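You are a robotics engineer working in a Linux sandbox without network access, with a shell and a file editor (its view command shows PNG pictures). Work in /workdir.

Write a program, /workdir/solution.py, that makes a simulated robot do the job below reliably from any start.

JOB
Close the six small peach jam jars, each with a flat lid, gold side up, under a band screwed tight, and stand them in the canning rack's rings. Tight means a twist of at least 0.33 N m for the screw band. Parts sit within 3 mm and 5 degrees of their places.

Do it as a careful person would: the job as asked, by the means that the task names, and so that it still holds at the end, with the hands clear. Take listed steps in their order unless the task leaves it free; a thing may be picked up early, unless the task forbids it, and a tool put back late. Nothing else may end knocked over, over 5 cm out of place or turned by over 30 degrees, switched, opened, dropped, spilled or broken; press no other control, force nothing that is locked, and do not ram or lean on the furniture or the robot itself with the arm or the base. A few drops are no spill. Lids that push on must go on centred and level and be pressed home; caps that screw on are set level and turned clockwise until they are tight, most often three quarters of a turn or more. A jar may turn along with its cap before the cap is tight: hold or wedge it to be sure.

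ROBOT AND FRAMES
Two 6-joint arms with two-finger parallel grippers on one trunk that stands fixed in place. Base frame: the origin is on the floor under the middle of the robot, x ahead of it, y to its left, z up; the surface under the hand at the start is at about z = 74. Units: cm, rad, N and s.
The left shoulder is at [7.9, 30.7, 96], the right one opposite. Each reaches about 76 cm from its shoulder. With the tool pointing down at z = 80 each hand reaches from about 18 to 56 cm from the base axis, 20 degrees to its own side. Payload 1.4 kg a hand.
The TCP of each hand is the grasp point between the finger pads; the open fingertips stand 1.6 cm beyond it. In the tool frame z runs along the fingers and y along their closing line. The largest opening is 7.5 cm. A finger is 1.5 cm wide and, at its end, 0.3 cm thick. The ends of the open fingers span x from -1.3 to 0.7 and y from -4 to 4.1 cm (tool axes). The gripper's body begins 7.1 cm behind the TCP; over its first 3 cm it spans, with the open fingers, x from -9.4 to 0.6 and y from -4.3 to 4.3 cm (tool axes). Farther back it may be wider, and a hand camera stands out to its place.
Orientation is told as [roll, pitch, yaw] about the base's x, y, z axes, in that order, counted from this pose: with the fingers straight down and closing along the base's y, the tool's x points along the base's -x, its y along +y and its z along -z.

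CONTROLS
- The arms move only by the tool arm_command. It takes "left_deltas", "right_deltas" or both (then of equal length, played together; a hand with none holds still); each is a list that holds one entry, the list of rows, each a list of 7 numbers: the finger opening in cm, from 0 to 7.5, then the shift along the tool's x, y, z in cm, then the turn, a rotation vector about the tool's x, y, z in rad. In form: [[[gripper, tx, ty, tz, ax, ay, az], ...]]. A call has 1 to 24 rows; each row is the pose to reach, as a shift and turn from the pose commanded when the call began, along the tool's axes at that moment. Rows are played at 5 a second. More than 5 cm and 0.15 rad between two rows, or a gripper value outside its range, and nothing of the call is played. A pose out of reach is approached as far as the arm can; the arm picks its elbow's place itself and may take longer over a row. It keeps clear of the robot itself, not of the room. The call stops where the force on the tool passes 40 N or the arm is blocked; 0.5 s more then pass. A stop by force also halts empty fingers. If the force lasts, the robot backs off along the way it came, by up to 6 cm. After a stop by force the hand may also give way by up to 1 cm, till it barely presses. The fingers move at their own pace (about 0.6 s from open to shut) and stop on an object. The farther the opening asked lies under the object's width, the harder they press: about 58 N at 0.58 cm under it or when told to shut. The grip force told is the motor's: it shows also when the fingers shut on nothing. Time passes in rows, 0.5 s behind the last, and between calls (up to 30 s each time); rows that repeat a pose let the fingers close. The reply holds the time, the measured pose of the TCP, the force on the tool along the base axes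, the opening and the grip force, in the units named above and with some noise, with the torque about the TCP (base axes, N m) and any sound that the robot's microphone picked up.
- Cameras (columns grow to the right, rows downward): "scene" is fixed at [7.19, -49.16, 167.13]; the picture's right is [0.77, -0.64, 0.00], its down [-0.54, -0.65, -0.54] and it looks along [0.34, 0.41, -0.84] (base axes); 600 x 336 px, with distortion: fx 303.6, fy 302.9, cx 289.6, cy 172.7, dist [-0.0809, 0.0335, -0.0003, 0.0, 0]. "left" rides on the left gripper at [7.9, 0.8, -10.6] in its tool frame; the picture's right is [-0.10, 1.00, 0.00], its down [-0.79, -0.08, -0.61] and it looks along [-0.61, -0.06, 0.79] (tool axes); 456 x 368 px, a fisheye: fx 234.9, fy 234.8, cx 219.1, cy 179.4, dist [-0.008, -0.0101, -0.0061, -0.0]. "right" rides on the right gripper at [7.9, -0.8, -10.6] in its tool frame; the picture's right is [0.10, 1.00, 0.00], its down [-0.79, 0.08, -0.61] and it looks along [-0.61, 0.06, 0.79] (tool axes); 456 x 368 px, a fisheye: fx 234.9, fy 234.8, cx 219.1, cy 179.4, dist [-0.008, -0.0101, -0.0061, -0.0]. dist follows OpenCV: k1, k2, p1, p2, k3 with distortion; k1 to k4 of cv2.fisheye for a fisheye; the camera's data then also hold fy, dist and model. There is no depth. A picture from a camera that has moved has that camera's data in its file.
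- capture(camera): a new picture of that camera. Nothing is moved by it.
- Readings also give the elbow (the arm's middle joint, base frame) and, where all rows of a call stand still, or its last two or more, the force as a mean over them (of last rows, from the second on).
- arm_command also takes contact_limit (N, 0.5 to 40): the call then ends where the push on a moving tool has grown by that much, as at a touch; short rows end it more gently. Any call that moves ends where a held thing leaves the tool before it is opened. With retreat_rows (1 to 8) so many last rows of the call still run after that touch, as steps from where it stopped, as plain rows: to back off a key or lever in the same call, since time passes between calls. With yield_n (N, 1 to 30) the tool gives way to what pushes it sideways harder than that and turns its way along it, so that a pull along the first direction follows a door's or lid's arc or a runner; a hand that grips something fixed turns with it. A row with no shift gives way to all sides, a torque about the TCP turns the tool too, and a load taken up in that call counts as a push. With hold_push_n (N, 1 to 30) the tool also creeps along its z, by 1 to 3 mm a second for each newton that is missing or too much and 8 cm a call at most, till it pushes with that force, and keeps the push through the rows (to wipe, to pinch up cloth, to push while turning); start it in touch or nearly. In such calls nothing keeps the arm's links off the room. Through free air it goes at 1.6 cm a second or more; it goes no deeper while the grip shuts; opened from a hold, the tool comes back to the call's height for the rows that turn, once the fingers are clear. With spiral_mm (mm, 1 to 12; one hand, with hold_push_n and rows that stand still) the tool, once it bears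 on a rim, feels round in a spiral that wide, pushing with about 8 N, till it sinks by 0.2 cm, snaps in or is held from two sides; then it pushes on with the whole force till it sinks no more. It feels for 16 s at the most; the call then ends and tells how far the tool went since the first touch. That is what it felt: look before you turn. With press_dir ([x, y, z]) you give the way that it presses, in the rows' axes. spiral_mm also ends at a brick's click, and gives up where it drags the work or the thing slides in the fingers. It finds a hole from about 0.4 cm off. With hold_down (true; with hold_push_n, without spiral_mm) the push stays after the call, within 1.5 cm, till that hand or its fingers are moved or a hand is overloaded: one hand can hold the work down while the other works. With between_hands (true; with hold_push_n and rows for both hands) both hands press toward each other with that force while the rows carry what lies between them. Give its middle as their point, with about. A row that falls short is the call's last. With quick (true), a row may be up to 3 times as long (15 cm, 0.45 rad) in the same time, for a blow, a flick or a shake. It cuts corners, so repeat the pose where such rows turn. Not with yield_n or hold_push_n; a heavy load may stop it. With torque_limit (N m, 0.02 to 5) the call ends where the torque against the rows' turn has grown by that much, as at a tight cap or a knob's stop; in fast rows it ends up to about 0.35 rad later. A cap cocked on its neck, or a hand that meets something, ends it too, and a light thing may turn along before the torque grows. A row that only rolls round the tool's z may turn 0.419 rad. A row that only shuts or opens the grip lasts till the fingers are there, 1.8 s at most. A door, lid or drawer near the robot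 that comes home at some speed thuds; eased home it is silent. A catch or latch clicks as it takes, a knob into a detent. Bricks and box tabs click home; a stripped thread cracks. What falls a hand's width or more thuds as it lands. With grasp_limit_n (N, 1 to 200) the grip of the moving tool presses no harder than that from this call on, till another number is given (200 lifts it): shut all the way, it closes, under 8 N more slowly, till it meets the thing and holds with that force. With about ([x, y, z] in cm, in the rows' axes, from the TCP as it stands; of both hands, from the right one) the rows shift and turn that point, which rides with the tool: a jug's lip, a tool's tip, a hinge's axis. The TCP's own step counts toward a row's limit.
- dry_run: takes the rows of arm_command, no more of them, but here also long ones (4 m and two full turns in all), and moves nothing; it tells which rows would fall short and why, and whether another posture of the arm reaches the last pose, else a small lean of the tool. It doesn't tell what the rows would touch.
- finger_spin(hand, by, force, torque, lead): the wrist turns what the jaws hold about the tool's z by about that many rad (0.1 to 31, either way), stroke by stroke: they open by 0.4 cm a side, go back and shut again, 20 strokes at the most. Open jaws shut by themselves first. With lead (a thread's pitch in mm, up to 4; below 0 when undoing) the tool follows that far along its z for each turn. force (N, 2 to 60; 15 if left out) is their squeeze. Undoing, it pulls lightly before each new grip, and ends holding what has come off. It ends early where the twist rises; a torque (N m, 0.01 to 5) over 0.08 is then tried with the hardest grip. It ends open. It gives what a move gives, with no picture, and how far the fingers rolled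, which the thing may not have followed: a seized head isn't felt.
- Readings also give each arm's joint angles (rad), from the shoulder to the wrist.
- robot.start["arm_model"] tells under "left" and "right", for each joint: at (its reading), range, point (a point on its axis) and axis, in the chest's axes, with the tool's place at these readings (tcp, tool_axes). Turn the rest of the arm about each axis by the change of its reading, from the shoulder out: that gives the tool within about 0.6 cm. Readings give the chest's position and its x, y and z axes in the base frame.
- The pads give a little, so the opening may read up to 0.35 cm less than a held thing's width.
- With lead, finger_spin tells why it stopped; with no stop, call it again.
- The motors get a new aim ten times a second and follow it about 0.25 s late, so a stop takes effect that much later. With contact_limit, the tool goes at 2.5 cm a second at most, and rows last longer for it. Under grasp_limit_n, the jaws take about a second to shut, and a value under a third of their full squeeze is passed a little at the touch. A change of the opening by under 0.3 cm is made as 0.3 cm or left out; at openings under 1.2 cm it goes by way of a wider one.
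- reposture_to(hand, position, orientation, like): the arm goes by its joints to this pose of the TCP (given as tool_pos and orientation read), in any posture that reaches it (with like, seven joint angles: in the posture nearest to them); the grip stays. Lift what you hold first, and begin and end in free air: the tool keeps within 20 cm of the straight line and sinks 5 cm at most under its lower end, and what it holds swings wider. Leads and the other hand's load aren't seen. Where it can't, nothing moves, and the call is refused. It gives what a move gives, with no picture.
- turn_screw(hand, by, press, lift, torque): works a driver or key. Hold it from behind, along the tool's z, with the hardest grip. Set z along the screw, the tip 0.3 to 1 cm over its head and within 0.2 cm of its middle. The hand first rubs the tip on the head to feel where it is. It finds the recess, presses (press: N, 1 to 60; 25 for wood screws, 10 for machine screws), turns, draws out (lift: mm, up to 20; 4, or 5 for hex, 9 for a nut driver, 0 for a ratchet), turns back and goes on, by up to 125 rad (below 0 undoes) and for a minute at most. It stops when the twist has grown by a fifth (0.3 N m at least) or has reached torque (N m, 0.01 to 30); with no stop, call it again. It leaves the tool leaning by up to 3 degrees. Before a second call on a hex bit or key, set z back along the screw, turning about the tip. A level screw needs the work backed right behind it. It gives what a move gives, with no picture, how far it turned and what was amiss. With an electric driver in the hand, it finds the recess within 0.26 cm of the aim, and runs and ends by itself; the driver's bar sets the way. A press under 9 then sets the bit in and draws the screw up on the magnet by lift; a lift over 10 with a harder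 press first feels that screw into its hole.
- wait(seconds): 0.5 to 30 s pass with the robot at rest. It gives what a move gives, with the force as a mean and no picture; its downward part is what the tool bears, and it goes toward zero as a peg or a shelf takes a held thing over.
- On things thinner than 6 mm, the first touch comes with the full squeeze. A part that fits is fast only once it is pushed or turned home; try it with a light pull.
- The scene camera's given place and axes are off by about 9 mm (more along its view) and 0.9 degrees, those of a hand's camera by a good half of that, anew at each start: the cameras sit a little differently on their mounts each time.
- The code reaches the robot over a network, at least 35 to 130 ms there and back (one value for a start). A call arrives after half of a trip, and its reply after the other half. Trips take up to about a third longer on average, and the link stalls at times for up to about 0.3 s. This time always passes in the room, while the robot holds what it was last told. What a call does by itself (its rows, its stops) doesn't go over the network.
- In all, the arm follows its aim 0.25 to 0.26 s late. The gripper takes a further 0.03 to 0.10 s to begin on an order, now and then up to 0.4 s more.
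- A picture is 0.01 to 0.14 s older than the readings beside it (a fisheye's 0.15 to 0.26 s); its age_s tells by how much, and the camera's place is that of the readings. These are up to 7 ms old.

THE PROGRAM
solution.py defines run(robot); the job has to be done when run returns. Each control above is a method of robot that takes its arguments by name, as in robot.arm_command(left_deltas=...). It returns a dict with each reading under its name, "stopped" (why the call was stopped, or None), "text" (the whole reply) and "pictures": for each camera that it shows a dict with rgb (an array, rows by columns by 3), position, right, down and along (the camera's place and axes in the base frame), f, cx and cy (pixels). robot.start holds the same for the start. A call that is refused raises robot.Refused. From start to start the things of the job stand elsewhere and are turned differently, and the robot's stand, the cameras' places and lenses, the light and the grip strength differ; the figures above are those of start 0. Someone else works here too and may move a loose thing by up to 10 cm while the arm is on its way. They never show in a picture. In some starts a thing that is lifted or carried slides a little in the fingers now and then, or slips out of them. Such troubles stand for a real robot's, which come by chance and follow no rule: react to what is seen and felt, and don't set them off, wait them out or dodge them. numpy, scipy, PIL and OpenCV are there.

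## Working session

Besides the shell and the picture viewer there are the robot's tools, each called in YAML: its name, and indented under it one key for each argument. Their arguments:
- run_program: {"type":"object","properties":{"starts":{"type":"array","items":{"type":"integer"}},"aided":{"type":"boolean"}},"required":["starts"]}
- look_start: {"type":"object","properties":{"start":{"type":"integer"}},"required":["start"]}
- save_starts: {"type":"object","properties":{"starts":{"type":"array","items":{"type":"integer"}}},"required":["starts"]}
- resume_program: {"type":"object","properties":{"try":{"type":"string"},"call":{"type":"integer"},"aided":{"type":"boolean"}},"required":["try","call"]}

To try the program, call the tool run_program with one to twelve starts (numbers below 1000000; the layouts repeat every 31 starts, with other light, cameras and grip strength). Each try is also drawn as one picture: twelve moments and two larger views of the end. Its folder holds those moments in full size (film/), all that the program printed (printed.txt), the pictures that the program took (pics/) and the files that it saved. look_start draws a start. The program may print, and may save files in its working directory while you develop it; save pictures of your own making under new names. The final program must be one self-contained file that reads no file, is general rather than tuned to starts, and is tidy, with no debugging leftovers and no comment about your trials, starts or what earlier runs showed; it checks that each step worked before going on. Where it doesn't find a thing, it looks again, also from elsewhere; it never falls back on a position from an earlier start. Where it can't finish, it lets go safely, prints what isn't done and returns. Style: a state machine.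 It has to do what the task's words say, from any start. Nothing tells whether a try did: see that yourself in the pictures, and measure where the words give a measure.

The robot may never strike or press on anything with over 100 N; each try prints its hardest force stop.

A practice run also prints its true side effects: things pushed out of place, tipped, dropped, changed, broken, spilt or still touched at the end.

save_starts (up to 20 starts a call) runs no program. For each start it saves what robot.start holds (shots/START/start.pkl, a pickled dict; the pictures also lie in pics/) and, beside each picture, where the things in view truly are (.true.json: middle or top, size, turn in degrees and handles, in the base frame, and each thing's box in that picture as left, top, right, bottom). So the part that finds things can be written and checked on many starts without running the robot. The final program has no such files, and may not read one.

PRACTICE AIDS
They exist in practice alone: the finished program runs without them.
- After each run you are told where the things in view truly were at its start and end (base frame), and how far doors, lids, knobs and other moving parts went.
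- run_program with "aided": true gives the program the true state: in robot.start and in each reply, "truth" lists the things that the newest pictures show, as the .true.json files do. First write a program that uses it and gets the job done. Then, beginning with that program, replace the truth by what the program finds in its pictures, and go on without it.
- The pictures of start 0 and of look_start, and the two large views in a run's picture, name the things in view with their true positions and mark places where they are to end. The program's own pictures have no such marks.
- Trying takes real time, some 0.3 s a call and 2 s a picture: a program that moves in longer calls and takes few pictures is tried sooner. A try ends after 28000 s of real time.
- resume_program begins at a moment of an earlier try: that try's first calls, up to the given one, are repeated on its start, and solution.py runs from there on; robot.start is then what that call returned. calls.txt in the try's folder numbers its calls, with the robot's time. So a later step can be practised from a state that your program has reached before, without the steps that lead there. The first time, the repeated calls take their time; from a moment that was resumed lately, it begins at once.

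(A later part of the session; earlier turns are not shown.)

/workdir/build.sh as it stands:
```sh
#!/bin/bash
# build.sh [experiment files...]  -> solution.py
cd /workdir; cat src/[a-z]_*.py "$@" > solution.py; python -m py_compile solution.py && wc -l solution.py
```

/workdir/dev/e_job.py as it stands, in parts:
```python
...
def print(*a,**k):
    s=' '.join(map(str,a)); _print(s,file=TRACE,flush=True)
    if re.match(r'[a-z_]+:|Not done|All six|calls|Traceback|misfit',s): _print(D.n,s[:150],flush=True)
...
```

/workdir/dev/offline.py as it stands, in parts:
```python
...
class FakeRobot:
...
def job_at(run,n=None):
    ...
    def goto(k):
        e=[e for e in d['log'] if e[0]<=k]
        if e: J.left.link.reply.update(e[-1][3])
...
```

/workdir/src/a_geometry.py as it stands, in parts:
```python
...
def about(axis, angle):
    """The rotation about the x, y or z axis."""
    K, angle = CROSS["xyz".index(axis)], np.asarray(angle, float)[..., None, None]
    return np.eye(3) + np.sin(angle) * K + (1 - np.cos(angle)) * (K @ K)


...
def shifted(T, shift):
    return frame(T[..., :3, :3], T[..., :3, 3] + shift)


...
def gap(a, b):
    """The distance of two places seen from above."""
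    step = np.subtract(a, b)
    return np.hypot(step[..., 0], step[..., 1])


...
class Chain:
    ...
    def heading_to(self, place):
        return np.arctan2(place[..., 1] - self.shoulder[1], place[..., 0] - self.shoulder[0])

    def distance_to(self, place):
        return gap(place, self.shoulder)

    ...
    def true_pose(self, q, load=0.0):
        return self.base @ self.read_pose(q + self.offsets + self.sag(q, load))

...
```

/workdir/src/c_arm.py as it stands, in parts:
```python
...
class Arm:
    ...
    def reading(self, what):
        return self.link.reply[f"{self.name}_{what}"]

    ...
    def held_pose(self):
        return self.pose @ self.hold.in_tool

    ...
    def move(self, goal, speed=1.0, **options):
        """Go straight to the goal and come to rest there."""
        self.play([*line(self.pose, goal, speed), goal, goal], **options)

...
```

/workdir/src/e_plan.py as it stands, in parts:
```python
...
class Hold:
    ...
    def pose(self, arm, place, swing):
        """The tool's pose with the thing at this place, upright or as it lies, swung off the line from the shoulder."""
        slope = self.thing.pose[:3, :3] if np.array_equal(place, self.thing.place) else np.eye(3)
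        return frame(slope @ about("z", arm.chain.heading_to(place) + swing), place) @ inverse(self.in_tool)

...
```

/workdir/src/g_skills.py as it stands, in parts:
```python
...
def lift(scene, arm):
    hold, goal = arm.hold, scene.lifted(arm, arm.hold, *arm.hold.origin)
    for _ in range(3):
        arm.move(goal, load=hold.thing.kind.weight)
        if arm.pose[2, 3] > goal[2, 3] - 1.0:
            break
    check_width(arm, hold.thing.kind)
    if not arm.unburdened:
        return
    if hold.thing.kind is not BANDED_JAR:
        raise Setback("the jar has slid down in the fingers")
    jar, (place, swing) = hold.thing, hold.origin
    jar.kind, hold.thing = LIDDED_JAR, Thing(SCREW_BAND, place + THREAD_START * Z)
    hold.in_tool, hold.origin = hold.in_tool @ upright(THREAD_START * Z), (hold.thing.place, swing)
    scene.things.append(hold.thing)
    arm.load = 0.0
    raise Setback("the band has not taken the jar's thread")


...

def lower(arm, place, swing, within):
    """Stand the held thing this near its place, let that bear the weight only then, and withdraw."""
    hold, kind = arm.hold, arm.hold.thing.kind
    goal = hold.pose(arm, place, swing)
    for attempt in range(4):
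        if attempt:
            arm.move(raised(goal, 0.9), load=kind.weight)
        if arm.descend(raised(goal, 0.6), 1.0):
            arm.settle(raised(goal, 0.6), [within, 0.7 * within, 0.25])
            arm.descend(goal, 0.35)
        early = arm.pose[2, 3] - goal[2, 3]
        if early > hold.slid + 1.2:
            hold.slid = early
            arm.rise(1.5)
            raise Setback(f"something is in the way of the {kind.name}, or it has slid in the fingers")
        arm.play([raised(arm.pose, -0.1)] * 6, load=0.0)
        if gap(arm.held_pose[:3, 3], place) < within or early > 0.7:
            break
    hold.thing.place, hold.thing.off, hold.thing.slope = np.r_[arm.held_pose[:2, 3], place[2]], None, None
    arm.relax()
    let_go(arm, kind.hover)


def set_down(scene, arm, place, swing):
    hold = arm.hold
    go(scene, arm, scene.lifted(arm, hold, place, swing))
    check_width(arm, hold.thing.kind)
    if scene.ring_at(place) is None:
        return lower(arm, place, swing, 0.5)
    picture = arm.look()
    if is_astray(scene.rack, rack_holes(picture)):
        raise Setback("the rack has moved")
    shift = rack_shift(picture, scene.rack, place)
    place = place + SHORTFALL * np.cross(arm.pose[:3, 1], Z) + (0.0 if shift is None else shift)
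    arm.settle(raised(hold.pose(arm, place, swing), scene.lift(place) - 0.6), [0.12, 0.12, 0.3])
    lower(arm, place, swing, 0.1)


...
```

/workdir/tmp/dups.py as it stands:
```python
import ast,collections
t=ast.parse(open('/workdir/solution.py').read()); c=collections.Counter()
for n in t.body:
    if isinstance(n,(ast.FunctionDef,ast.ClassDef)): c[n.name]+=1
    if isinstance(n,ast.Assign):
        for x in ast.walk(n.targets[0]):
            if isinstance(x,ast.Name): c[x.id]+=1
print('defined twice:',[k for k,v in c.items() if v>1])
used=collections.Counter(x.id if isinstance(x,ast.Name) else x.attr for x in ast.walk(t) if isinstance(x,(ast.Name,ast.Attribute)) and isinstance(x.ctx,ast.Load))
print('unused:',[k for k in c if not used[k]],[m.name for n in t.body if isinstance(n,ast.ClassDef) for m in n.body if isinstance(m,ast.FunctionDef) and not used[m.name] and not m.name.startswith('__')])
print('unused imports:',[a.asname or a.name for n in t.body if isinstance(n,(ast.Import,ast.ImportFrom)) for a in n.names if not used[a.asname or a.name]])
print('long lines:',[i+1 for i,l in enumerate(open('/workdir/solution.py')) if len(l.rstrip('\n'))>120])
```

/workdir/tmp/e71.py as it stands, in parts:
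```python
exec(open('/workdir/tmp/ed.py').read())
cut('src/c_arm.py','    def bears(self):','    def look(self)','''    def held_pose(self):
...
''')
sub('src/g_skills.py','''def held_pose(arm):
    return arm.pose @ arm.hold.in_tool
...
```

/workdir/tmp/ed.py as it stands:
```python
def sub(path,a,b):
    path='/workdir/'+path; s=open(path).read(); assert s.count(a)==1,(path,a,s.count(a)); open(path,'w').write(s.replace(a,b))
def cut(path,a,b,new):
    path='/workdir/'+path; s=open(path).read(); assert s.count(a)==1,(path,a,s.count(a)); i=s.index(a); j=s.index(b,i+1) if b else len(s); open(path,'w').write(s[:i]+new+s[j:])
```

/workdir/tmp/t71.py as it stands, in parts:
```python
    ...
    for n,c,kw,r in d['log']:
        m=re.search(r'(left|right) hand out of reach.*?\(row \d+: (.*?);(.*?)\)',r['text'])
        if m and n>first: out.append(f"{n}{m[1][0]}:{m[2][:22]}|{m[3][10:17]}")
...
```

```bash
cd /workdir && cat > tmp/rows2.py <<'EOF'
exec(open('dev/offline.py').read())
run,hand,n0,n1=sys.argv[1:5]; J=job_at(run,int(n0)); a=getattr(J,hand); print(J.state,J.n)
H=J.move.hold
for n in range(int(n0),int(n1)+1):
    J.goto(n); e=[e for e in J.d['log'] if e[0]==n]
    if not e or hand+'_deltas' not in e[0][2]: continue
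    rows=np.array(e[0][2][hand+'_deltas'][0])
    out=[]
    for load in (0,4.3):
        T=a.chain.true_pose(a.joints,load); out.append((T@H.in_tool)[:3,3])
    h=about('z',a.chain.heading_to(T[:3,3]))
    print(n,out[0],out[1],'lean %.3f'%np.arccos(-T[2,2]),'F',np.array(a.reading('contact_force'))@h,len(rows),(T[:3,:3]@rows[-1,1:4])@h)
EOF
python tmp/rows2.py 056_start63 left 517 560 2>&1 | sed -E 's/  +/ /g' | cut -c1-150; sed -n '/^class Chain/,$p' src/a_geometry.py
```

```text
centre_in_ring 517
518 [56.94 14.42 84.38] [56.83 14.45 84.26] lean 0.587 F [0.82 0.04 0.2 ] 5 [ 2.37 0.14 -4.56]
520 [62.08 13.16 78.56] [61.96 13.2 78.42] lean 0.597 F [-1.32 0.23 -0.4 ] 6 [ 5.37 1.18 -6.32]
521 [62.55 13.36 78.16] [62.42 13.4 78.02] lean 0.606 F [-0.02 0.41 -0.3 ] 4 [ 0.14 0.34 -0.63]
523 [62.41 13.65 77.6 ] [62.28 13.68 77.46] lean 0.595 F [-0.14 0.48 0.2 ] 4 [-0.23 0.19 -0.41]
524 [62.21 13.69 76.62] [62.08 13.73 76.48] lean 0.590 F [0.2 0.37 0.4 ] 6 [-0.11 -0.02 -0.88]
525 [59.67 14.38 73.72] [59.53 14.41 73.59] lean 0.583 F [ 0.66 0.61 -0.5 ] 8 [-2.48 -0.12 -2.11]
526 [59.87 14.26 74.48] [59.74 14.3 74.35] lean 0.595 F [ 1.7 -0.13 0. ] 4 [ 0.12 -0.03 0.79]
527 [59.89 14.29 74.47] [59.76 14.33 74.34] lean 0.596 F [ 0.4 -0.3 -0.5] 2 [0. 0. 0.]
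528 [60.01 14.2 75.02] [59.88 14.24 74.88] lean 0.597 F [-0.8 -0.13 -4.6 ] 7 [ 2.18 -0.09 3.53]
529 [60.3 14.12 75.43] [60.17 14.15 75.3 ] lean 0.604 F [-0.1 -0.03 -4.1 ] 4 [0.19 0.01 0.18]
530 [60.3 14.26 75.42] [60.16 14.3 75.28] lean 0.603 F [-0.01 -0.32 -3.9 ] 4 [-0.09 0.02 -0.24]
531 [60.29 14.23 75.4 ] [60.15 14.27 75.27] lean 0.603 F [-0.99 -0.18 -4.8 ] 4 [-0.05 -0.06 -0.22]
532 [60.28 14.08 75.39] [60.15 14.12 75.26] lean 0.602 F [-0.63 -0.7 -4. ] 4 [-0.06 -0.03 -0.27]
533 [60.3 14.09 75.06] [60.17 14.13 74.93] lean 0.604 F [-0.39 -1.16 -3. ] 4 [-0.11 0.08 -0.53]
534 [60.18 14.19 74.64] [60.05 14.22 74.51] lean 0.599 F [-0.25 0.14 -3.9 ] 4 [-0.12 0.06 -0.47]
535 [60.18 14.35 74.43] [60.05 14.39 74.3 ] lean 0.596 F [-1.55 -0.03 1.5 ] 6 [-2.28 0.04 -2.81]
536 [60.24 14.27 74.68] [60.11 14.31 74.55] lean 0.600 F [ 3.08 0.17 -4.8 ] 4 [ 1.88 -0.22 3.88]
537 [59.8 14.28 74.89] [59.67 14.31 74.76] lean 0.586 F [ 3.48 -0.13 -5.5 ] 4 [ 0.03 -0.09 0.52]
538 [60.28 14.1 75.4 ] [60.14 14.14 75.27] lean 0.602 F [ 1.56 -0.69 -3.8 ] 4 [0.33 0.07 0.35]
539 [60.32 14.09 75.4 ] [60.19 14.13 75.27] lean 0.604 F [ 1.07 0.63 -3.9 ] 4 [-0.09 0.07 -0.27]
540 [60.27 14.15 75.06] [60.14 14.19 74.93] lean 0.604 F [ 1.58 0.67 -4.7 ] 4 [-0.14 0.08 -0.54]
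541 [60.23 14.21 74.99] [60.1 14.25 74.86] lean 0.603 F [-1.64 -0.79 -4.5 ] 4 [-0.07 0.03 -0.47]
542 [59.87 14.24 74.42] [59.74 14.28 74.29] lean 0.585 F [-5.07 0.6 0. ] 6 [-2.31 0.04 -2.79]
543 [60.1 14.31 74.78] [59.97 14.35 74.65] lean 0.598 F [ 1.68 -0.04 -5. ] 4 [ 2.02 -0.01 3.9 ]
544 [60.09 14.15 75.11] [59.95 14.19 74.98] lean 0.598 F [ 1.11 0.85 -4.5 ] 4 [ 0.16 -0.12 0.42]
545 [60.31 14.22 75.35] [60.17 14.25 75.22] lean 0.600 F [-0.38 -0.84 -3.8 ] 4 [0.1 0.07 0.1 ]
546 [60.39 14.23 75.38] [60.25 14.26 75.24] lean 0.604 F [-0.13 0.8 -4.6 ] 4 [-0.09 -0.02 -0.25]
547 [60.18 14.16 75.02] [60.05 14.2 74.89] lean 0.603 F [-0.93 -0.38 -3.7 ] 4 [-0.16 -0.05 -0.53]
548 [60.32 14.09 75.06] [60.18 14.13 74.92] lean 0.606 F [ 0.06 -0.19 -4.2 ] 4 [ 0.02 0.02 -0.43]
549 [60.04 14.39 74.45] [59.91 14.43 74.32] lean 0.591 F [-1.29 0.15 0.2 ] 6 [-2.31 0.04 -2.81]
550 [60.14 14.15 74.92] [60. 14.19 74.79] lean 0.598 F [ 2.5 -0.73 -4.6 ] 4 [ 1.97 -0.18 3.86]
551 [60.06 14.18 75.01] [59.93 14.22 74.87] lean 0.594 F [ 0.48 0.87 -4.7 ] 4 [0.06 0.05 0.29]
552 [60.32 14.11 75.51] [60.19 14.14 75.38] lean 0.604 F [ 0.45 0.24 -3.8 ] 4 [0.11 0.04 0.21]
553 [60.31 14.14 75.48] [60.18 14.18 75.35] lean 0.604 F [-0.8 0.6 -4.1] 4 [-0.12 0.05 -0.32]
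554 [60.29 14.12 75.4 ] [60.15 14.16 75.26] lean 0.605 F [ 0.37 0.52 -4. ] 4 [-0.1 0.02 -0.29]
555 [60.26 14.2 75.34] [60.12 14.24 75.2 ] lean 0.604 F [-0.42 -0.33 -5.5 ] 4 [-0.08 0.05 -0.27]
556 [60.23 14.19 75.18] [60.09 14.23 75.05] lean 0.600 F [-1.03 -0.4 -4.3 ] 4 [-0.04 -0.01 -0.48]
557 [60.4 14.15 74.64] [60.26 14.18 74.51] lean 0.602 F [-0.06 0.19 -3.5 ] 4 [-0.04 0.02 -0.58]
558 [60.42 14.26 74.43] [60.29 14.3 74.29] lean 0.603 F [1.63 0.47 0.6 ] 6 [-2.27 0.05 -2.84]
560 [60.36 14.28 74.3 ] [60.22 14.32 74.16] lean 0.601 F [ 0.92 0.06 -0.1 ] 2 [0. 0. 0.]
class Chain:
    """One arm's kinematics: a turn about the vertical, three pitches in that plane, and the wrist's yaw and roll.

    The joints' angles are those of the motors; offsets, sag and base tell how the arm truly stands."""

    def __init__(self, model, chest):
        points = apply(chest, np.array(model["point"])[JOINTS])
        axes = np.array(model["axis"])[JOINTS] @ chest[:3, :3].T
        U, _, V = np.linalg.svd(np.array(model["tool_axes"]).T)
        tool = chest @ frame(U @ V, model["tcp"])
        centre = points[5] + axes[5] * ((points[4] - points[5]) @ axes[5])
        self.shoulder, self.centre = points[0], apply(inverse(tool), centre)
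        flat = self.in_plane(np.vstack([points[1:4], centre]))
        upper, fore, wrist = np.diff(flat)
        self.root = flat[0]
        self.lengths = np.array([abs(upper), abs(fore), wrist * np.exp(1j * self.wrist_angles(tool)[2])])
        q = self.read_joints(tool)
        signs = np.sign(np.sum(self.links(q)[1] * axes, axis=1))
        spans = np.array(model["range"])[JOINTS] - np.array(model["at"])[JOINTS, None]
        self.low, self.high = q + np.sort(signs[:, None] * spans).T
        self.offsets, self.base = np.zeros(6), np.eye(4)

    def heading_to(self, place):
        return np.arctan2(place[..., 1] - self.shoulder[1], place[..., 0] - self.shoulder[0])

    def distance_to(self, place):
        return gap(place, self.shoulder)

    def in_plane(self, place):
        """A place in the arm's upright plane, as a complex number."""
        return self.distance_to(place) + 1j * (place[..., 2] - self.shoulder[2])

    def wrist_angles(self, T):
        """For a pose of the tool: the wrist's centre in the arm's plane, its heading, and the pitch, yaw and roll."""
        centre = apply(T, self.centre)
        heading = self.heading_to(centre)
        M = about("z", -heading) @ T[..., :3, :3] @ TOOL_DOWN
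        return (self.in_plane(centre), heading, np.arctan2(M[..., 0, 2], M[..., 2, 2]),
                -np.arcsin(np.clip(M[..., 1, 2], -1, 1)), np.arctan2(M[..., 1, 0], M[..., 1, 1]))

    def read_joints(self, T):
        """The angles at which the tool reads this pose; the elbow is straight where it is too far."""
        centre, heading, pitch, yaw, roll = self.wrist_angles(T)
        upper, fore, wrist = self.lengths
        span = centre - wrist * np.exp(-1j * pitch) - self.root
        elbow = np.arccos(np.clip(((abs(span) ** 2 - upper ** 2 - fore ** 2) / (2 * upper * fore)).real, -1, 1))
        shoulder = np.angle((upper + fore * np.exp(-1j * elbow)) / span)
        return np.stack([heading, shoulder, elbow, pitch - shoulder - elbow, yaw, roll], axis=-1)

    def links(self, q):
        """The tool's pose as it reads at these angles, and each joint's axis and place."""
        pitches = np.cumsum(q[..., 1:4], axis=-1)
        flat = self.root + np.cumsum(self.lengths * np.exp(-1j * pitches), axis=-1)
        flat = np.concatenate([np.broadcast_to([0, self.root], flat[..., :2].shape), flat, flat[..., 2:]], axis=-1)
        plane = about("z", q[..., 0])
        points = self.shoulder + flat.real[..., None] * plane[..., None, :, 0] + flat.imag[..., None] * Z
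        yawed = plane @ about("y", pitches[..., 2]) @ about("x", q[..., 4])
        R = yawed @ about("z", q[..., 5]) @ TOOL_DOWN
        axes = np.stack([plane[..., 2], *[plane[..., 1]] * 3, yawed[..., 0], yawed[..., 2]], axis=-2)
        return frame(R, points[..., 5, :] - R @ self.centre), axes, points

    def read_pose(self, q):
        return self.links(q)[0]

    def levers(self, q):
        """The torques on the joints (N m): of the arm's weight, of a newton on the fingertips, and of a twist."""
        T, axes, points = self.links(q)
        masses = np.concatenate([points[..., 2:5, :], apply(T, [[-4.0, 0.0, -10.0], PINCH])], axis=-2)
        arms = (masses[..., None, :, :] - points[..., None, :]) / 100
        lever = axes[..., 1, None] * arms[..., 0] - axes[..., 0, None] * arms[..., 1]
        return (lever[..., :4] * BORNE) @ WEIGHTS, lever[..., 4], -axes[..., 2]

    def sag(self, q, load):
        own, tip, _ = self.levers(q)
        return SAG * (own + np.asarray(load)[..., None] * tip)

    def aim(self, q, push, twist=0.0):
        """The pose to command for the fingertips to stay at q, pressing down (N) and twisting clockwise (N m)."""
        _, tip, turn = self.levers(q)
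        return self.read_pose(q + (np.asarray(push)[..., None] * tip + twist * turn) / STIFFNESS)

    def true_pose(self, q, load=0.0):
        return self.base @ self.read_pose(q + self.offsets + self.sag(q, load))

    def true_joints(self, T, load=0.0):
        q = self.read_joints(inverse(self.base) @ T) - self.offsets
        return q - self.sag(q - self.sag(q, load), load)

    def give(self, T, load):
        """How far the soft joints let the hand sink under a load at this pose."""
        q = self.read_joints(inverse(self.base) @ T)
        return np.linalg.norm((self.aim(q, -load) - self.read_pose(q))[..., :3, 3], axis=-1)

    def bend(self, T):
        return self.read_joints(inverse(self.base) @ T)[..., 2]

    def reaches(self, T, margin=0.07, bend=0.25):
        """Whether the arm gets to a pose, clear of its joints' ends and with its elbow this bent."""
        q = self.read_joints(inverse(self.base) @ T)
        slack = np.minimum(q - self.offsets - self.low, self.high - q + self.offsets).min(axis=-1)
        return (slack > margin) & (q[..., 2] + np.minimum(-self.offsets[2], 0) > bend)
```

```bash
cd /workdir && for r in runs/05[256]_start*; do [ -f $r/trace.txt ] && echo "$(basename $r) nudges $(grep -c CENTRE_IN_RING $r/trace.txt) rack $(grep -c STAND_IN_RACK $r/trace.txt) $(grep '^calls' $r/trace.txt)"; done | awk '{print $1,$3,$5,$7,$9}' | column -c 160; cat runs/05[256]_start*/trace.txt | grep -E '^[a-z_]+: ' | sed -E 's/row [0-9]+/row N/; s/(left|right)/X/' | cut -c1-110 | sort | uniq -c | sort -rn
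```

```text
     25 calibrate: the X arm could not be calibrated
      5 shift: stopped in row N (X hand): the held thing left the tool; the commanded pose is now the measured one
      4 shift: the open jar has moved
      3 put_lid: the lid is not where it was
      3 put_band: the band has moved
      3 check_in_ring: the closed jar is not where it was
      3 calibrate: the X arm finds no free way
      2 stand_in_rack: stopped in row N (X hand): the held thing left the tool; the commanded pose is now the measured
      2 put_lid: stopped in row N (X hand): the held thing left the tool; the commanded pose is now the measured one
      1 x: lid shifted [0.43 0.59 9.81]
      1 x: lid shifted [0.28 0.53 9.74]
      1 x: lid shifted [0.23 0.6  9.71]
      1 x: lid shifted [0.   0.75 9.61]
      1 x: lid shifted [-0.83 -0.46  9.66]
      1 x: lid shifted [-0.76 -0.32  9.64]
      1 x: lid shifted [-0.66  0.33  9.52]
      1 x: lid shifted [-0.63 -0.19  9.54]
      1 x: lid shifted [-0.52  0.23  9.57]
      1 x: lid shifted [-0.5  -0.48  9.63]
      1 x: lid shifted [-0.43  0.38  9.63]
      1 x: lid shifted [-0.34  0.66  9.61]
      1 x: lid shifted [-0.31 -0.79  9.7 ]
      1 x: lid shifted [ 0.64 -0.36  9.68]
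      1 x: lid shifted [ 0.61 -0.34  9.67]
      1 x: lid shifted [ 0.24 -0.85  9.65]
      1 x: lid shifted [ 0.22 -0.94  9.67]
      1 start_thread: the band has not taken the jar's thread
      1 shift: the X arm finds no free way
      1 recover: stopped in row N (X hand): the held thing left the tool; the commanded pose is now the measured one
      1 recover: something is in the way of the band, or it has slid in the fingers
      1 put_lid: the jar has moved
      1 put_band: the band is not where it was
      1 centre_in_ring: something is in the way of the closed jar, or it has slid in the fingersbash: column: command not found
```

```bash
cd /workdir && for r in runs/05[256]_start*; do [ -f $r/trace.txt ] && echo -n "$(basename $r | sed s/_start/:/) n$(grep -c CENTRE_IN_RING $r/trace.txt) c$(grep '^calls' $r/trace.txt | cut -d' ' -f2) | "; done; echo; grep -n "def \|^[A-Z_]* = " src/b_vision.py | cut -c1-150; sed -n '/^def fit_shape/,/^def dark_spots/p' src/b_vision.py
```

```text
052:12 n4 c1249 | 052:3 n3 c1147 | 052:39 n4 c1329 | 052:62 n1 c1304 | 052:64 n3 c1277 | 052:66 n6 c1340 | 052:68 n1 c1167 | 052:69 n3 c1494 | 052:73 n3 c1314 | 052:75 n6 c1655 | 052:76 n0 c1295 | 052:80 n4 c1606 | 055:106 n1 c1246 | 055:63 n4 c1262 | 055:65 n8 c1495 | 055:67 n1 c1130 | 055:70 n2 c1212 | 055:71 n3 c1646 | 055:72 n4 c1395 | 055:74 n2 c1145 | 055:77 n0 c1815 | 055:78 n8 c1339 | 055:79 n4 c1313 | 055:81 n5 c1307 | 056:63 n11 c1900 | 056:67 n14 c1673 | 056:71 n3 c1507 | 056:74 n3 c1364 | 056:77 n3 c1472 | 056:81 n2 c1293 | 
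3:TABLE = 74.0
11:    def __init__(self, outline, bore=(), on_jar=False):
21:LID_SEAT = 9.65         # heights over a jar's foot: of its lid's foot,
22:THREAD_START = 9.3      # of a band's foot where its thread begins to take,
23:THREAD_END = 8.6        # and where it is home
24:THREAD_PITCH = 0.62
26:JAR = Shape([(2.87, JAM_LEVEL)], on_jar=True)     # the glass hardly shows; the jam's top does
27:LID_ON_JAR = Shape([(3.35, 9.97), (3.34, 10.14)], on_jar=True)
28:LID = Shape([(3.35, 0.35), (3.34, 0.52)])
29:BAND_OUTLINE = np.array([(3.62, 0.1), (3.62, 1.3), (3.48, BAND_HEIGHT)])
30:BAND = Shape(BAND_OUTLINE, [(2.85, BAND_HEIGHT), (3.55, 0.0)])
32:OPEN_ON_SIDE = Shape([(FLANK_RADIUS, 0.6), (FLANK_RADIUS, 8.0), (2.7, JAM_LEVEL)])
33:CLOSED_ON_SIDE = Shape([(FLANK_RADIUS, 0.6), (FLANK_RADIUS, 7.6), *(BAND_OUTLINE + [0, 8.67])])
41:    def __init__(self, shot, hidden=None):
54:    def balance(self):
67:    def bend(self, angle):
70:    def image_of(self, local):
75:    def project(self, points):
78:    def on_plane(self, pixels, z):
89:    def sample(self, image, pixels, border=0.0):
95:    def sees(self, pixels):
99:def contour(picture, shape, pose):
133:def find_edges(picture, pixels, normals, reach):
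153:def best_shift(marks, J, reach, height):
173:    def __init__(self, pose, seen, support):
178:def fit_shape(picture, shape, start, reach=6.0, height=0.1, tilt=1e-4):
182:    def placed(x):
210:def dark_spots(picture):
229:def find_holes(picture):
264:def find_fingertips(grey, guesses):
def fit_shape(picture, shape, start, reach=6.0, height=0.1, tilt=1e-4):
    """Fit a shape's contour to the picture; height and tilt tell how far these may be from the start's."""
    state = np.zeros(5)

    def placed(x):
        return frame(start[:3, :3] @ rot([x[3], x[4], 0]), start[:3, 3] + x[:3])

    for span, freedom in ((reach, None), (3.0, 0.3), (2.0, 1.0), (2.0, 1.0)):
        points, normals = contour(picture, shape, placed(state))
        pixels = picture.project(apply(placed(state), points))
        marks, offsets, seen = find_edges(picture, pixels, normals, span)
        distinct = marks.any(axis=1)
        if distinct.sum() < 10:
            return Fit(placed(state), seen.mean(), 0.0)
        J = np.stack([np.sum((picture.project(apply(placed(state + d), points)) - pixels) * normals, axis=1) / 1e-3
                      for d in 1e-3 * np.eye(5)], axis=1)
        if freedom is None:
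            state[:3] = best_shift(marks, J[:, :3], span, height)
            continue
        offsets = offsets[np.arange(len(J)), np.argmax(marks * np.exp(-0.5 * (offsets / span) ** 2), axis=1)]
        prior = 1 / np.r_[5.0, 5.0, height, np.full(2, freedom) * tilt]
        step = np.zeros(5)
        for width in (span / 2, 0.7, 0.5, 0.5):
            weight = distinct / (1 + ((offsets - J @ step) / width) ** 2) ** 2
            normal = J.T @ (J * weight[:, None]) + np.diag(prior ** 2)
            step = np.linalg.solve(normal, J.T @ (weight * offsets) - prior ** 2 * state)
        state += step
    tolerance = max(0.8, 0.07 * np.linalg.norm(J[:, :2], axis=1).max())
    agree = distinct & (np.abs(offsets - J @ step) < tolerance)
    return Fit(placed(state), seen.mean(), agree.sum() / max(seen.sum(), 1))


def dark_spots(picture):
```

```bash
cd /workdir && cat > tmp/attempts.py <<'EOF'
import pickle,glob,re,numpy as np,collections
exec(open('dev/offline.py').read())
res=collections.defaultdict(list)
for r in sorted(glob.glob('runs/05[256]_start*')):
    try: d=pickle.load(open(r+'/log.pkl','rb'))
    except Exception as e: continue
    marks=sorted((n,v[0]) for n,v in d['chk'].items())
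    offs={int(m.group(1)):np.array(m.group(2).split(),float) for m in re.finditer(r'(\d+) OFF \[([^\]]*)\]',open(r+'/trace.txt').read())}
    for (n,s),(n2,s2) in zip(marks,marks[1:]):
        if s not in('stand_in_rack','centre_in_ring') or s2!='check_in_ring': continue
        k=0
        for e in d['log']:
            if n<e[0]<=n2 and e[1]=='arm_command':
                rows=np.array([v for kk,v in e[2].items() if kk.endswith('deltas')][0][0])
                if len(rows)==6 and np.allclose(rows[3],rows[5]) and not np.allclose(rows[2],rows[3]): k+=1
        o=[offs[m] for m in sorted(offs) if m>n2][:1]
        if o: res[s,k].append(np.hypot(*o[0][:2]))
for k in sorted(res): v=np.array(res[k]); print(k,len(v),'mean off %.2f'%v.mean(),'>0.15: %.2f'%(v>0.15).mean())
EOF
python tmp/attempts.py
```

```text
('centre_in_ring', 1) 1 mean off 0.14 >0.15: 0.00
('centre_in_ring', 2) 26 mean off 0.12 >0.15: 0.35
('centre_in_ring', 3) 21 mean off 0.13 >0.15: 0.33
('centre_in_ring', 4) 17 mean off 0.13 >0.15: 0.35
('centre_in_ring', 5) 18 mean off 0.17 >0.15: 0.50
('centre_in_ring', 6) 14 mean off 0.20 >0.15: 0.64
('centre_in_ring', 7) 13 mean off 0.21 >0.15: 0.77
('centre_in_ring', 8) 4 mean off 0.19 >0.15: 0.25
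('centre_in_ring', 9) 1 mean off 0.36 >0.15: 1.00
('stand_in_rack', 4) 5 mean off 0.10 >0.15: 0.00
('stand_in_rack', 5) 29 mean off 0.12 >0.15: 0.34
('stand_in_rack', 6) 51 mean off 0.11 >0.15: 0.20
('stand_in_rack', 7) 27 mean off 0.12 >0.15: 0.33
('stand_in_rack', 8) 14 mean off 0.13 >0.15: 0.43
('stand_in_rack', 9) 12 mean off 0.13 >0.15: 0.42
('stand_in_rack', 10) 8 mean off 0.17 >0.15: 0.50
('stand_in_rack', 11) 8 mean off 0.28 >0.15: 0.75
('stand_in_rack', 12) 7 mean off 0.27 >0.15: 0.86
('stand_in_rack', 13) 6 mean off 0.38 >0.15: 1.00
('stand_in_rack', 14) 4 mean off 0.28 >0.15: 0.75
('stand_in_rack', 16) 1 mean off 0.16 >0.15: 1.00
```

```bash
cd /workdir && cat > tmp/attempts.py <<'EOF'
import pickle,glob,re,numpy as np,collections
exec(open('dev/offline.py').read())
allv=[]
for r in sorted(glob.glob('runs/05[56]_start*')):
    name=r.split('/')[1]
    try: d=pickle.load(open(r+'/log.pkl','rb'))
    except Exception as e: continue
    marks=sorted((n,v[0]) for n,v in d['chk'].items())
    for (n,s),(n2,s2) in zip(marks,marks[1:]):
        if s not in('stand_in_rack','centre_in_ring') or s2!='check_in_ring': continue
        ks=[]
        for e in d['log']:
            if n<e[0]<=n2 and e[1]=='arm_command':
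                rows=np.array([v for kk,v in e[2].items() if kk.endswith('deltas')][0][0])
                if len(rows)==6 and np.allclose(rows[3],rows[5]) and rows[0,0]==0 and np.allclose(rows[2,1:4]-rows[1,1:4],rows[3,1:4]-rows[2,1:4],atol=0.02) and np.linalg.norm(rows[3,1:4]-rows[2,1:4])>0.1: ks.append(e[0])
        if len(ks)<3: allv.append((s,len(ks))); continue
        allv.append((s,len(ks)))
        J=job_at(name,n); a=getattr(J,J.move.arm.name); H=J.move.hold; out=[]; pre=[]
        for k in ks:
            J.goto(k-3); pre.append((a.chain.true_pose(a.joints,4.3)@H.in_tool)[:3,3])
            J.goto(k); T=a.chain.true_pose(a.joints,0); out.append((T@H.in_tool)[:3,3])
        h=about('z',a.chain.heading_to(T[:3,3])); e=(np.array(out)-np.median(pre,axis=0))@h
        print(name[-5:],s[:3],a.name[0],'r%.0f'%a.chain.distance_to(out[0]),'x',np.round(e[:,0]*100).astype(int),'y',np.round(e[:,1]*100).astype(int))
print(sorted(collections.Counter(allv).items()))
EOF
python tmp/attempts.py 2>&1 | sed -E 's/  +/ /g' | tail -48
```

```text
art78 sta r r56 x [34 12 8] y [-6 5 -1]
art78 cen l r50 x [ 6 -25 -28 -13] y [-8 -3 -3 3]
art78 sta l r36 x [-11 -25 -11 -14] y [17 5 -6 2]
art78 sta r r42 x [ 2 -19 -29 -17] y [ 3 1 -3 3]
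art79 sta l r52 x [-17 -44 -42 -34] y [ 5 3 8 13]
art79 sta r r52 x [ 5 -26 -29 -13] y [ -1 -3 -11 -1]
art79 cen r r51 x [-21 21 -15 -32] y [-3 -6 5 -4]
art79 cen r r51 x [-17 -27 -19 2] y [10 -4 6 1]
art79 cen r r48 x [-24 -17 -7 18] y [3 1 7 1]
art81 sta r r58 x [ 3 -25 13 -22] y [-15 6 -10 -6]
art81 cen l r55 x [-25 -25 -23 -20] y [ 8 3 1 -6]
art81 cen l r55 x [-22 -24 -11] y [-1 1 -3]
art81 cen l r55 x [-35 -14 -24 26] y [ 4 -7 -3 10]
art81 cen r r53 x [-23 -24 -13] y [-8 -3 -5]
art81 cen r r44 x [-19 -24 -29 -15] y [-1 -1 0 0]
art63 sta l r54 x [-21 -52 -17 -35] y [ 9 10 8 7]
art63 cen l r55 x [ 6 7 -30 -12] y [1 2 5 0]
art63 cen l r56 x [ -3 -30 -18 23] y [17 -3 16 15]
art63 cen l r57 x [ 21 -15 -10 -9] y [ 6 8 12 19]
art63 cen l r56 x [ 4 -36 -31 -9] y [-9 3 -3 5]
art63 sta l r56 x [17 19 31 11] y [ 1 55 30 40]
art63 cen l r56 x [10 10 -3 5] y [15 13 15 16]
art63 cen l r56 x [13 -1 11] y [ 7 11 4]
art63 cen l r56 x [ 2 6 -26 -23] y [10 2 13 8]
art63 cen l r56 x [-25 27 -18 -22] y [21 7 20 18]
art63 cen l r56 x [ -5 0 -11 32] y [21 11 9 -4]
art63 sta l r45 x [-10 -26 -36 -42] y [18 4 13 12]
art63 cen l r45 x [ 4 -2 -4] y [ 8 10 5]
art67 sta r r57 x [ 40 -22 -26 -18] y [ 3 5 -1 4]
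art67 cen r r56 x [ -6 -27 -15 -18] y [11 11 4 -3]
art67 cen r r57 x [ 6 -17 -14] y [-6 -8 1]
art67 cen l r52 x [-19 -8 -9] y [15 11 2]
art67 cen l r52 x [-25 -23 -11] y [7 3 9]
art67 sta l r40 x [-21 -36 -19 -39] y [-1 4 10 -8]
art67 sta l r44 x [ -2 -3 -30 -3] y [-9 17 6 1]
art67 cen r r48 x [-14 -12 7 -23] y [ 5 14 6 4]
art71 sta l r48 x [-37 -37 -49 15] y [ 5 13 15 1]
art71 sta l r39 x [-23 -54 -16 -32] y [ 3 11 12 2]
art71 sta l r43 x [-41 -41 -17 -35] y [-15 -1 -7 -16]
art71 sta r r48 x [ -4 -25 1] y [15 4 4]
art74 sta l r56 x [ -8 -29 -14 1] y [10 -1 1 1]
art74 sta r r52 x [16 16 7] y [-6 5 -3]
art74 cen r r51 x [-19 -32 -2 -29] y [ 17 2 -10 4]
art77 sta l r50 x [-18 -29 -29 -30] y [-14 1 2 2]
art77 cen l r50 x [ 25 -15 30 17] y [-8 4 7 -1]
art81 sta r r58 x [ 18 3 -26 -18] y [ 9 -7 0 -1]
art81 sta r r45 x [ -2 -23 -16 -4] y [-11 -7 5 -5]
[(('centre_in_ring', 0), 2), (('centre_in_ring', 1), 27), (('centre_in_ring', 2), 10), (('centre_in_ring', 3), 12), (('centre_in_ring', 4), 26), (('stand_in_rack', 0), 9), (('stand_in_rack', 1), 51), (('stand_in_rack', 2), 11), (('stand_in_rack', 3), 5), (('stand_in_rack', 4), 25)]
```

```bash
cd /workdir && tar czf bak/$(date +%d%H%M).tgz src dev tmp/*.py && cat > tmp/p.py <<'EOF'
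exec(open('tmp/ed.py').read())
p='src/g_skills.py'
sub(p,'''def lower(arm, place, swing, within):
    """Stand the held thing this near its place, let that bear the weight only then, and withdraw."""
    hold, kind = arm.hold, arm.hold.thing.kind
    goal = hold.pose(arm, place, swing)
    for attempt in range(4):
''','''def lower(arm, place, swing, within, leeway):
    """Stand the held thing this near its place, let that bear the weight only then, and withdraw.

    If it touches down early by less than the leeway, it has only slid in the fingers."""
    hold, kind = arm.hold, arm.hold.thing.kind
    goal = hold.pose(arm, place, swing)
    for attempt in range(6):
''')
sub(p,"if early > hold.slid + 1.2:","if early > hold.slid + leeway:")
sub(p,'''        if gap(arm.held_pose[:3, 3], place) < within or early > 0.7:
            break
''','''        error = (arm.held_pose[:3, 3] - place) * [1, 1, 0]
        if np.linalg.norm(error) < within * (1 + 0.12 * attempt) or early > 0.7:
            break
        goal = shifted(goal, -0.4 * error)
''')
sub(p,"return lower(arm, place, swing, 0.5)","return lower(arm, place, swing, 0.5, 1.2)")
sub(p,'''[0.12, 0.12, 0.3])
    lower(arm, place, swing, 0.1)''','''[0.12, 0.12, 0.3])
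    lower(arm, place, swing, 0.1, 2.1)''')
sub(p,'''load=hold.thing.kind.weight)
    lower(arm, place, swing, 0.1)''','''load=hold.thing.kind.weight)
    lower(arm, place, swing, 0.1, np.inf)''')
EOF
python tmp/p.py && grep -n "lower(" src/*.py dev/*.py | cut -c1-120; echo '{"cache":false,"extra":true,"max_calls":2300,"max_setbacks":7}' > dev/cfg.json; ./build.sh && python tmp/dups.py; (timeout 500 python tmp/fake.py 13 0 2 2>&1 | cut -c1-100 | sort | uniq -c | head); ./build.sh dev/e_job.py; df -h /workdir | tail -1
```

```text
src/g_skills.py:136:def lower(arm, place, swing, within, leeway):
src/g_skills.py:168:        return lower(arm, place, swing, 0.5, 1.2)
src/g_skills.py:175:    lower(arm, place, swing, 0.1, 2.1)
src/g_skills.py:183:    lower(arm, place, swing, 0.1, np.inf)
dev/s_slip.py:12:            lift(sc,a); print('x: held',FF(a)); lower(a,*hold.origin,0.5)
2483 solution.py
defined twice: []
unused: [] []
unused imports: []
long lines: []
      1 0 calls 916 10s
      1 13 calls 1006 49s
      1 2 calls 968 10s
      3 All six jars are closed tight and stand in the rack.
2621 solution.py
/dev/vda        252G  9.4G   72G  12% /
```

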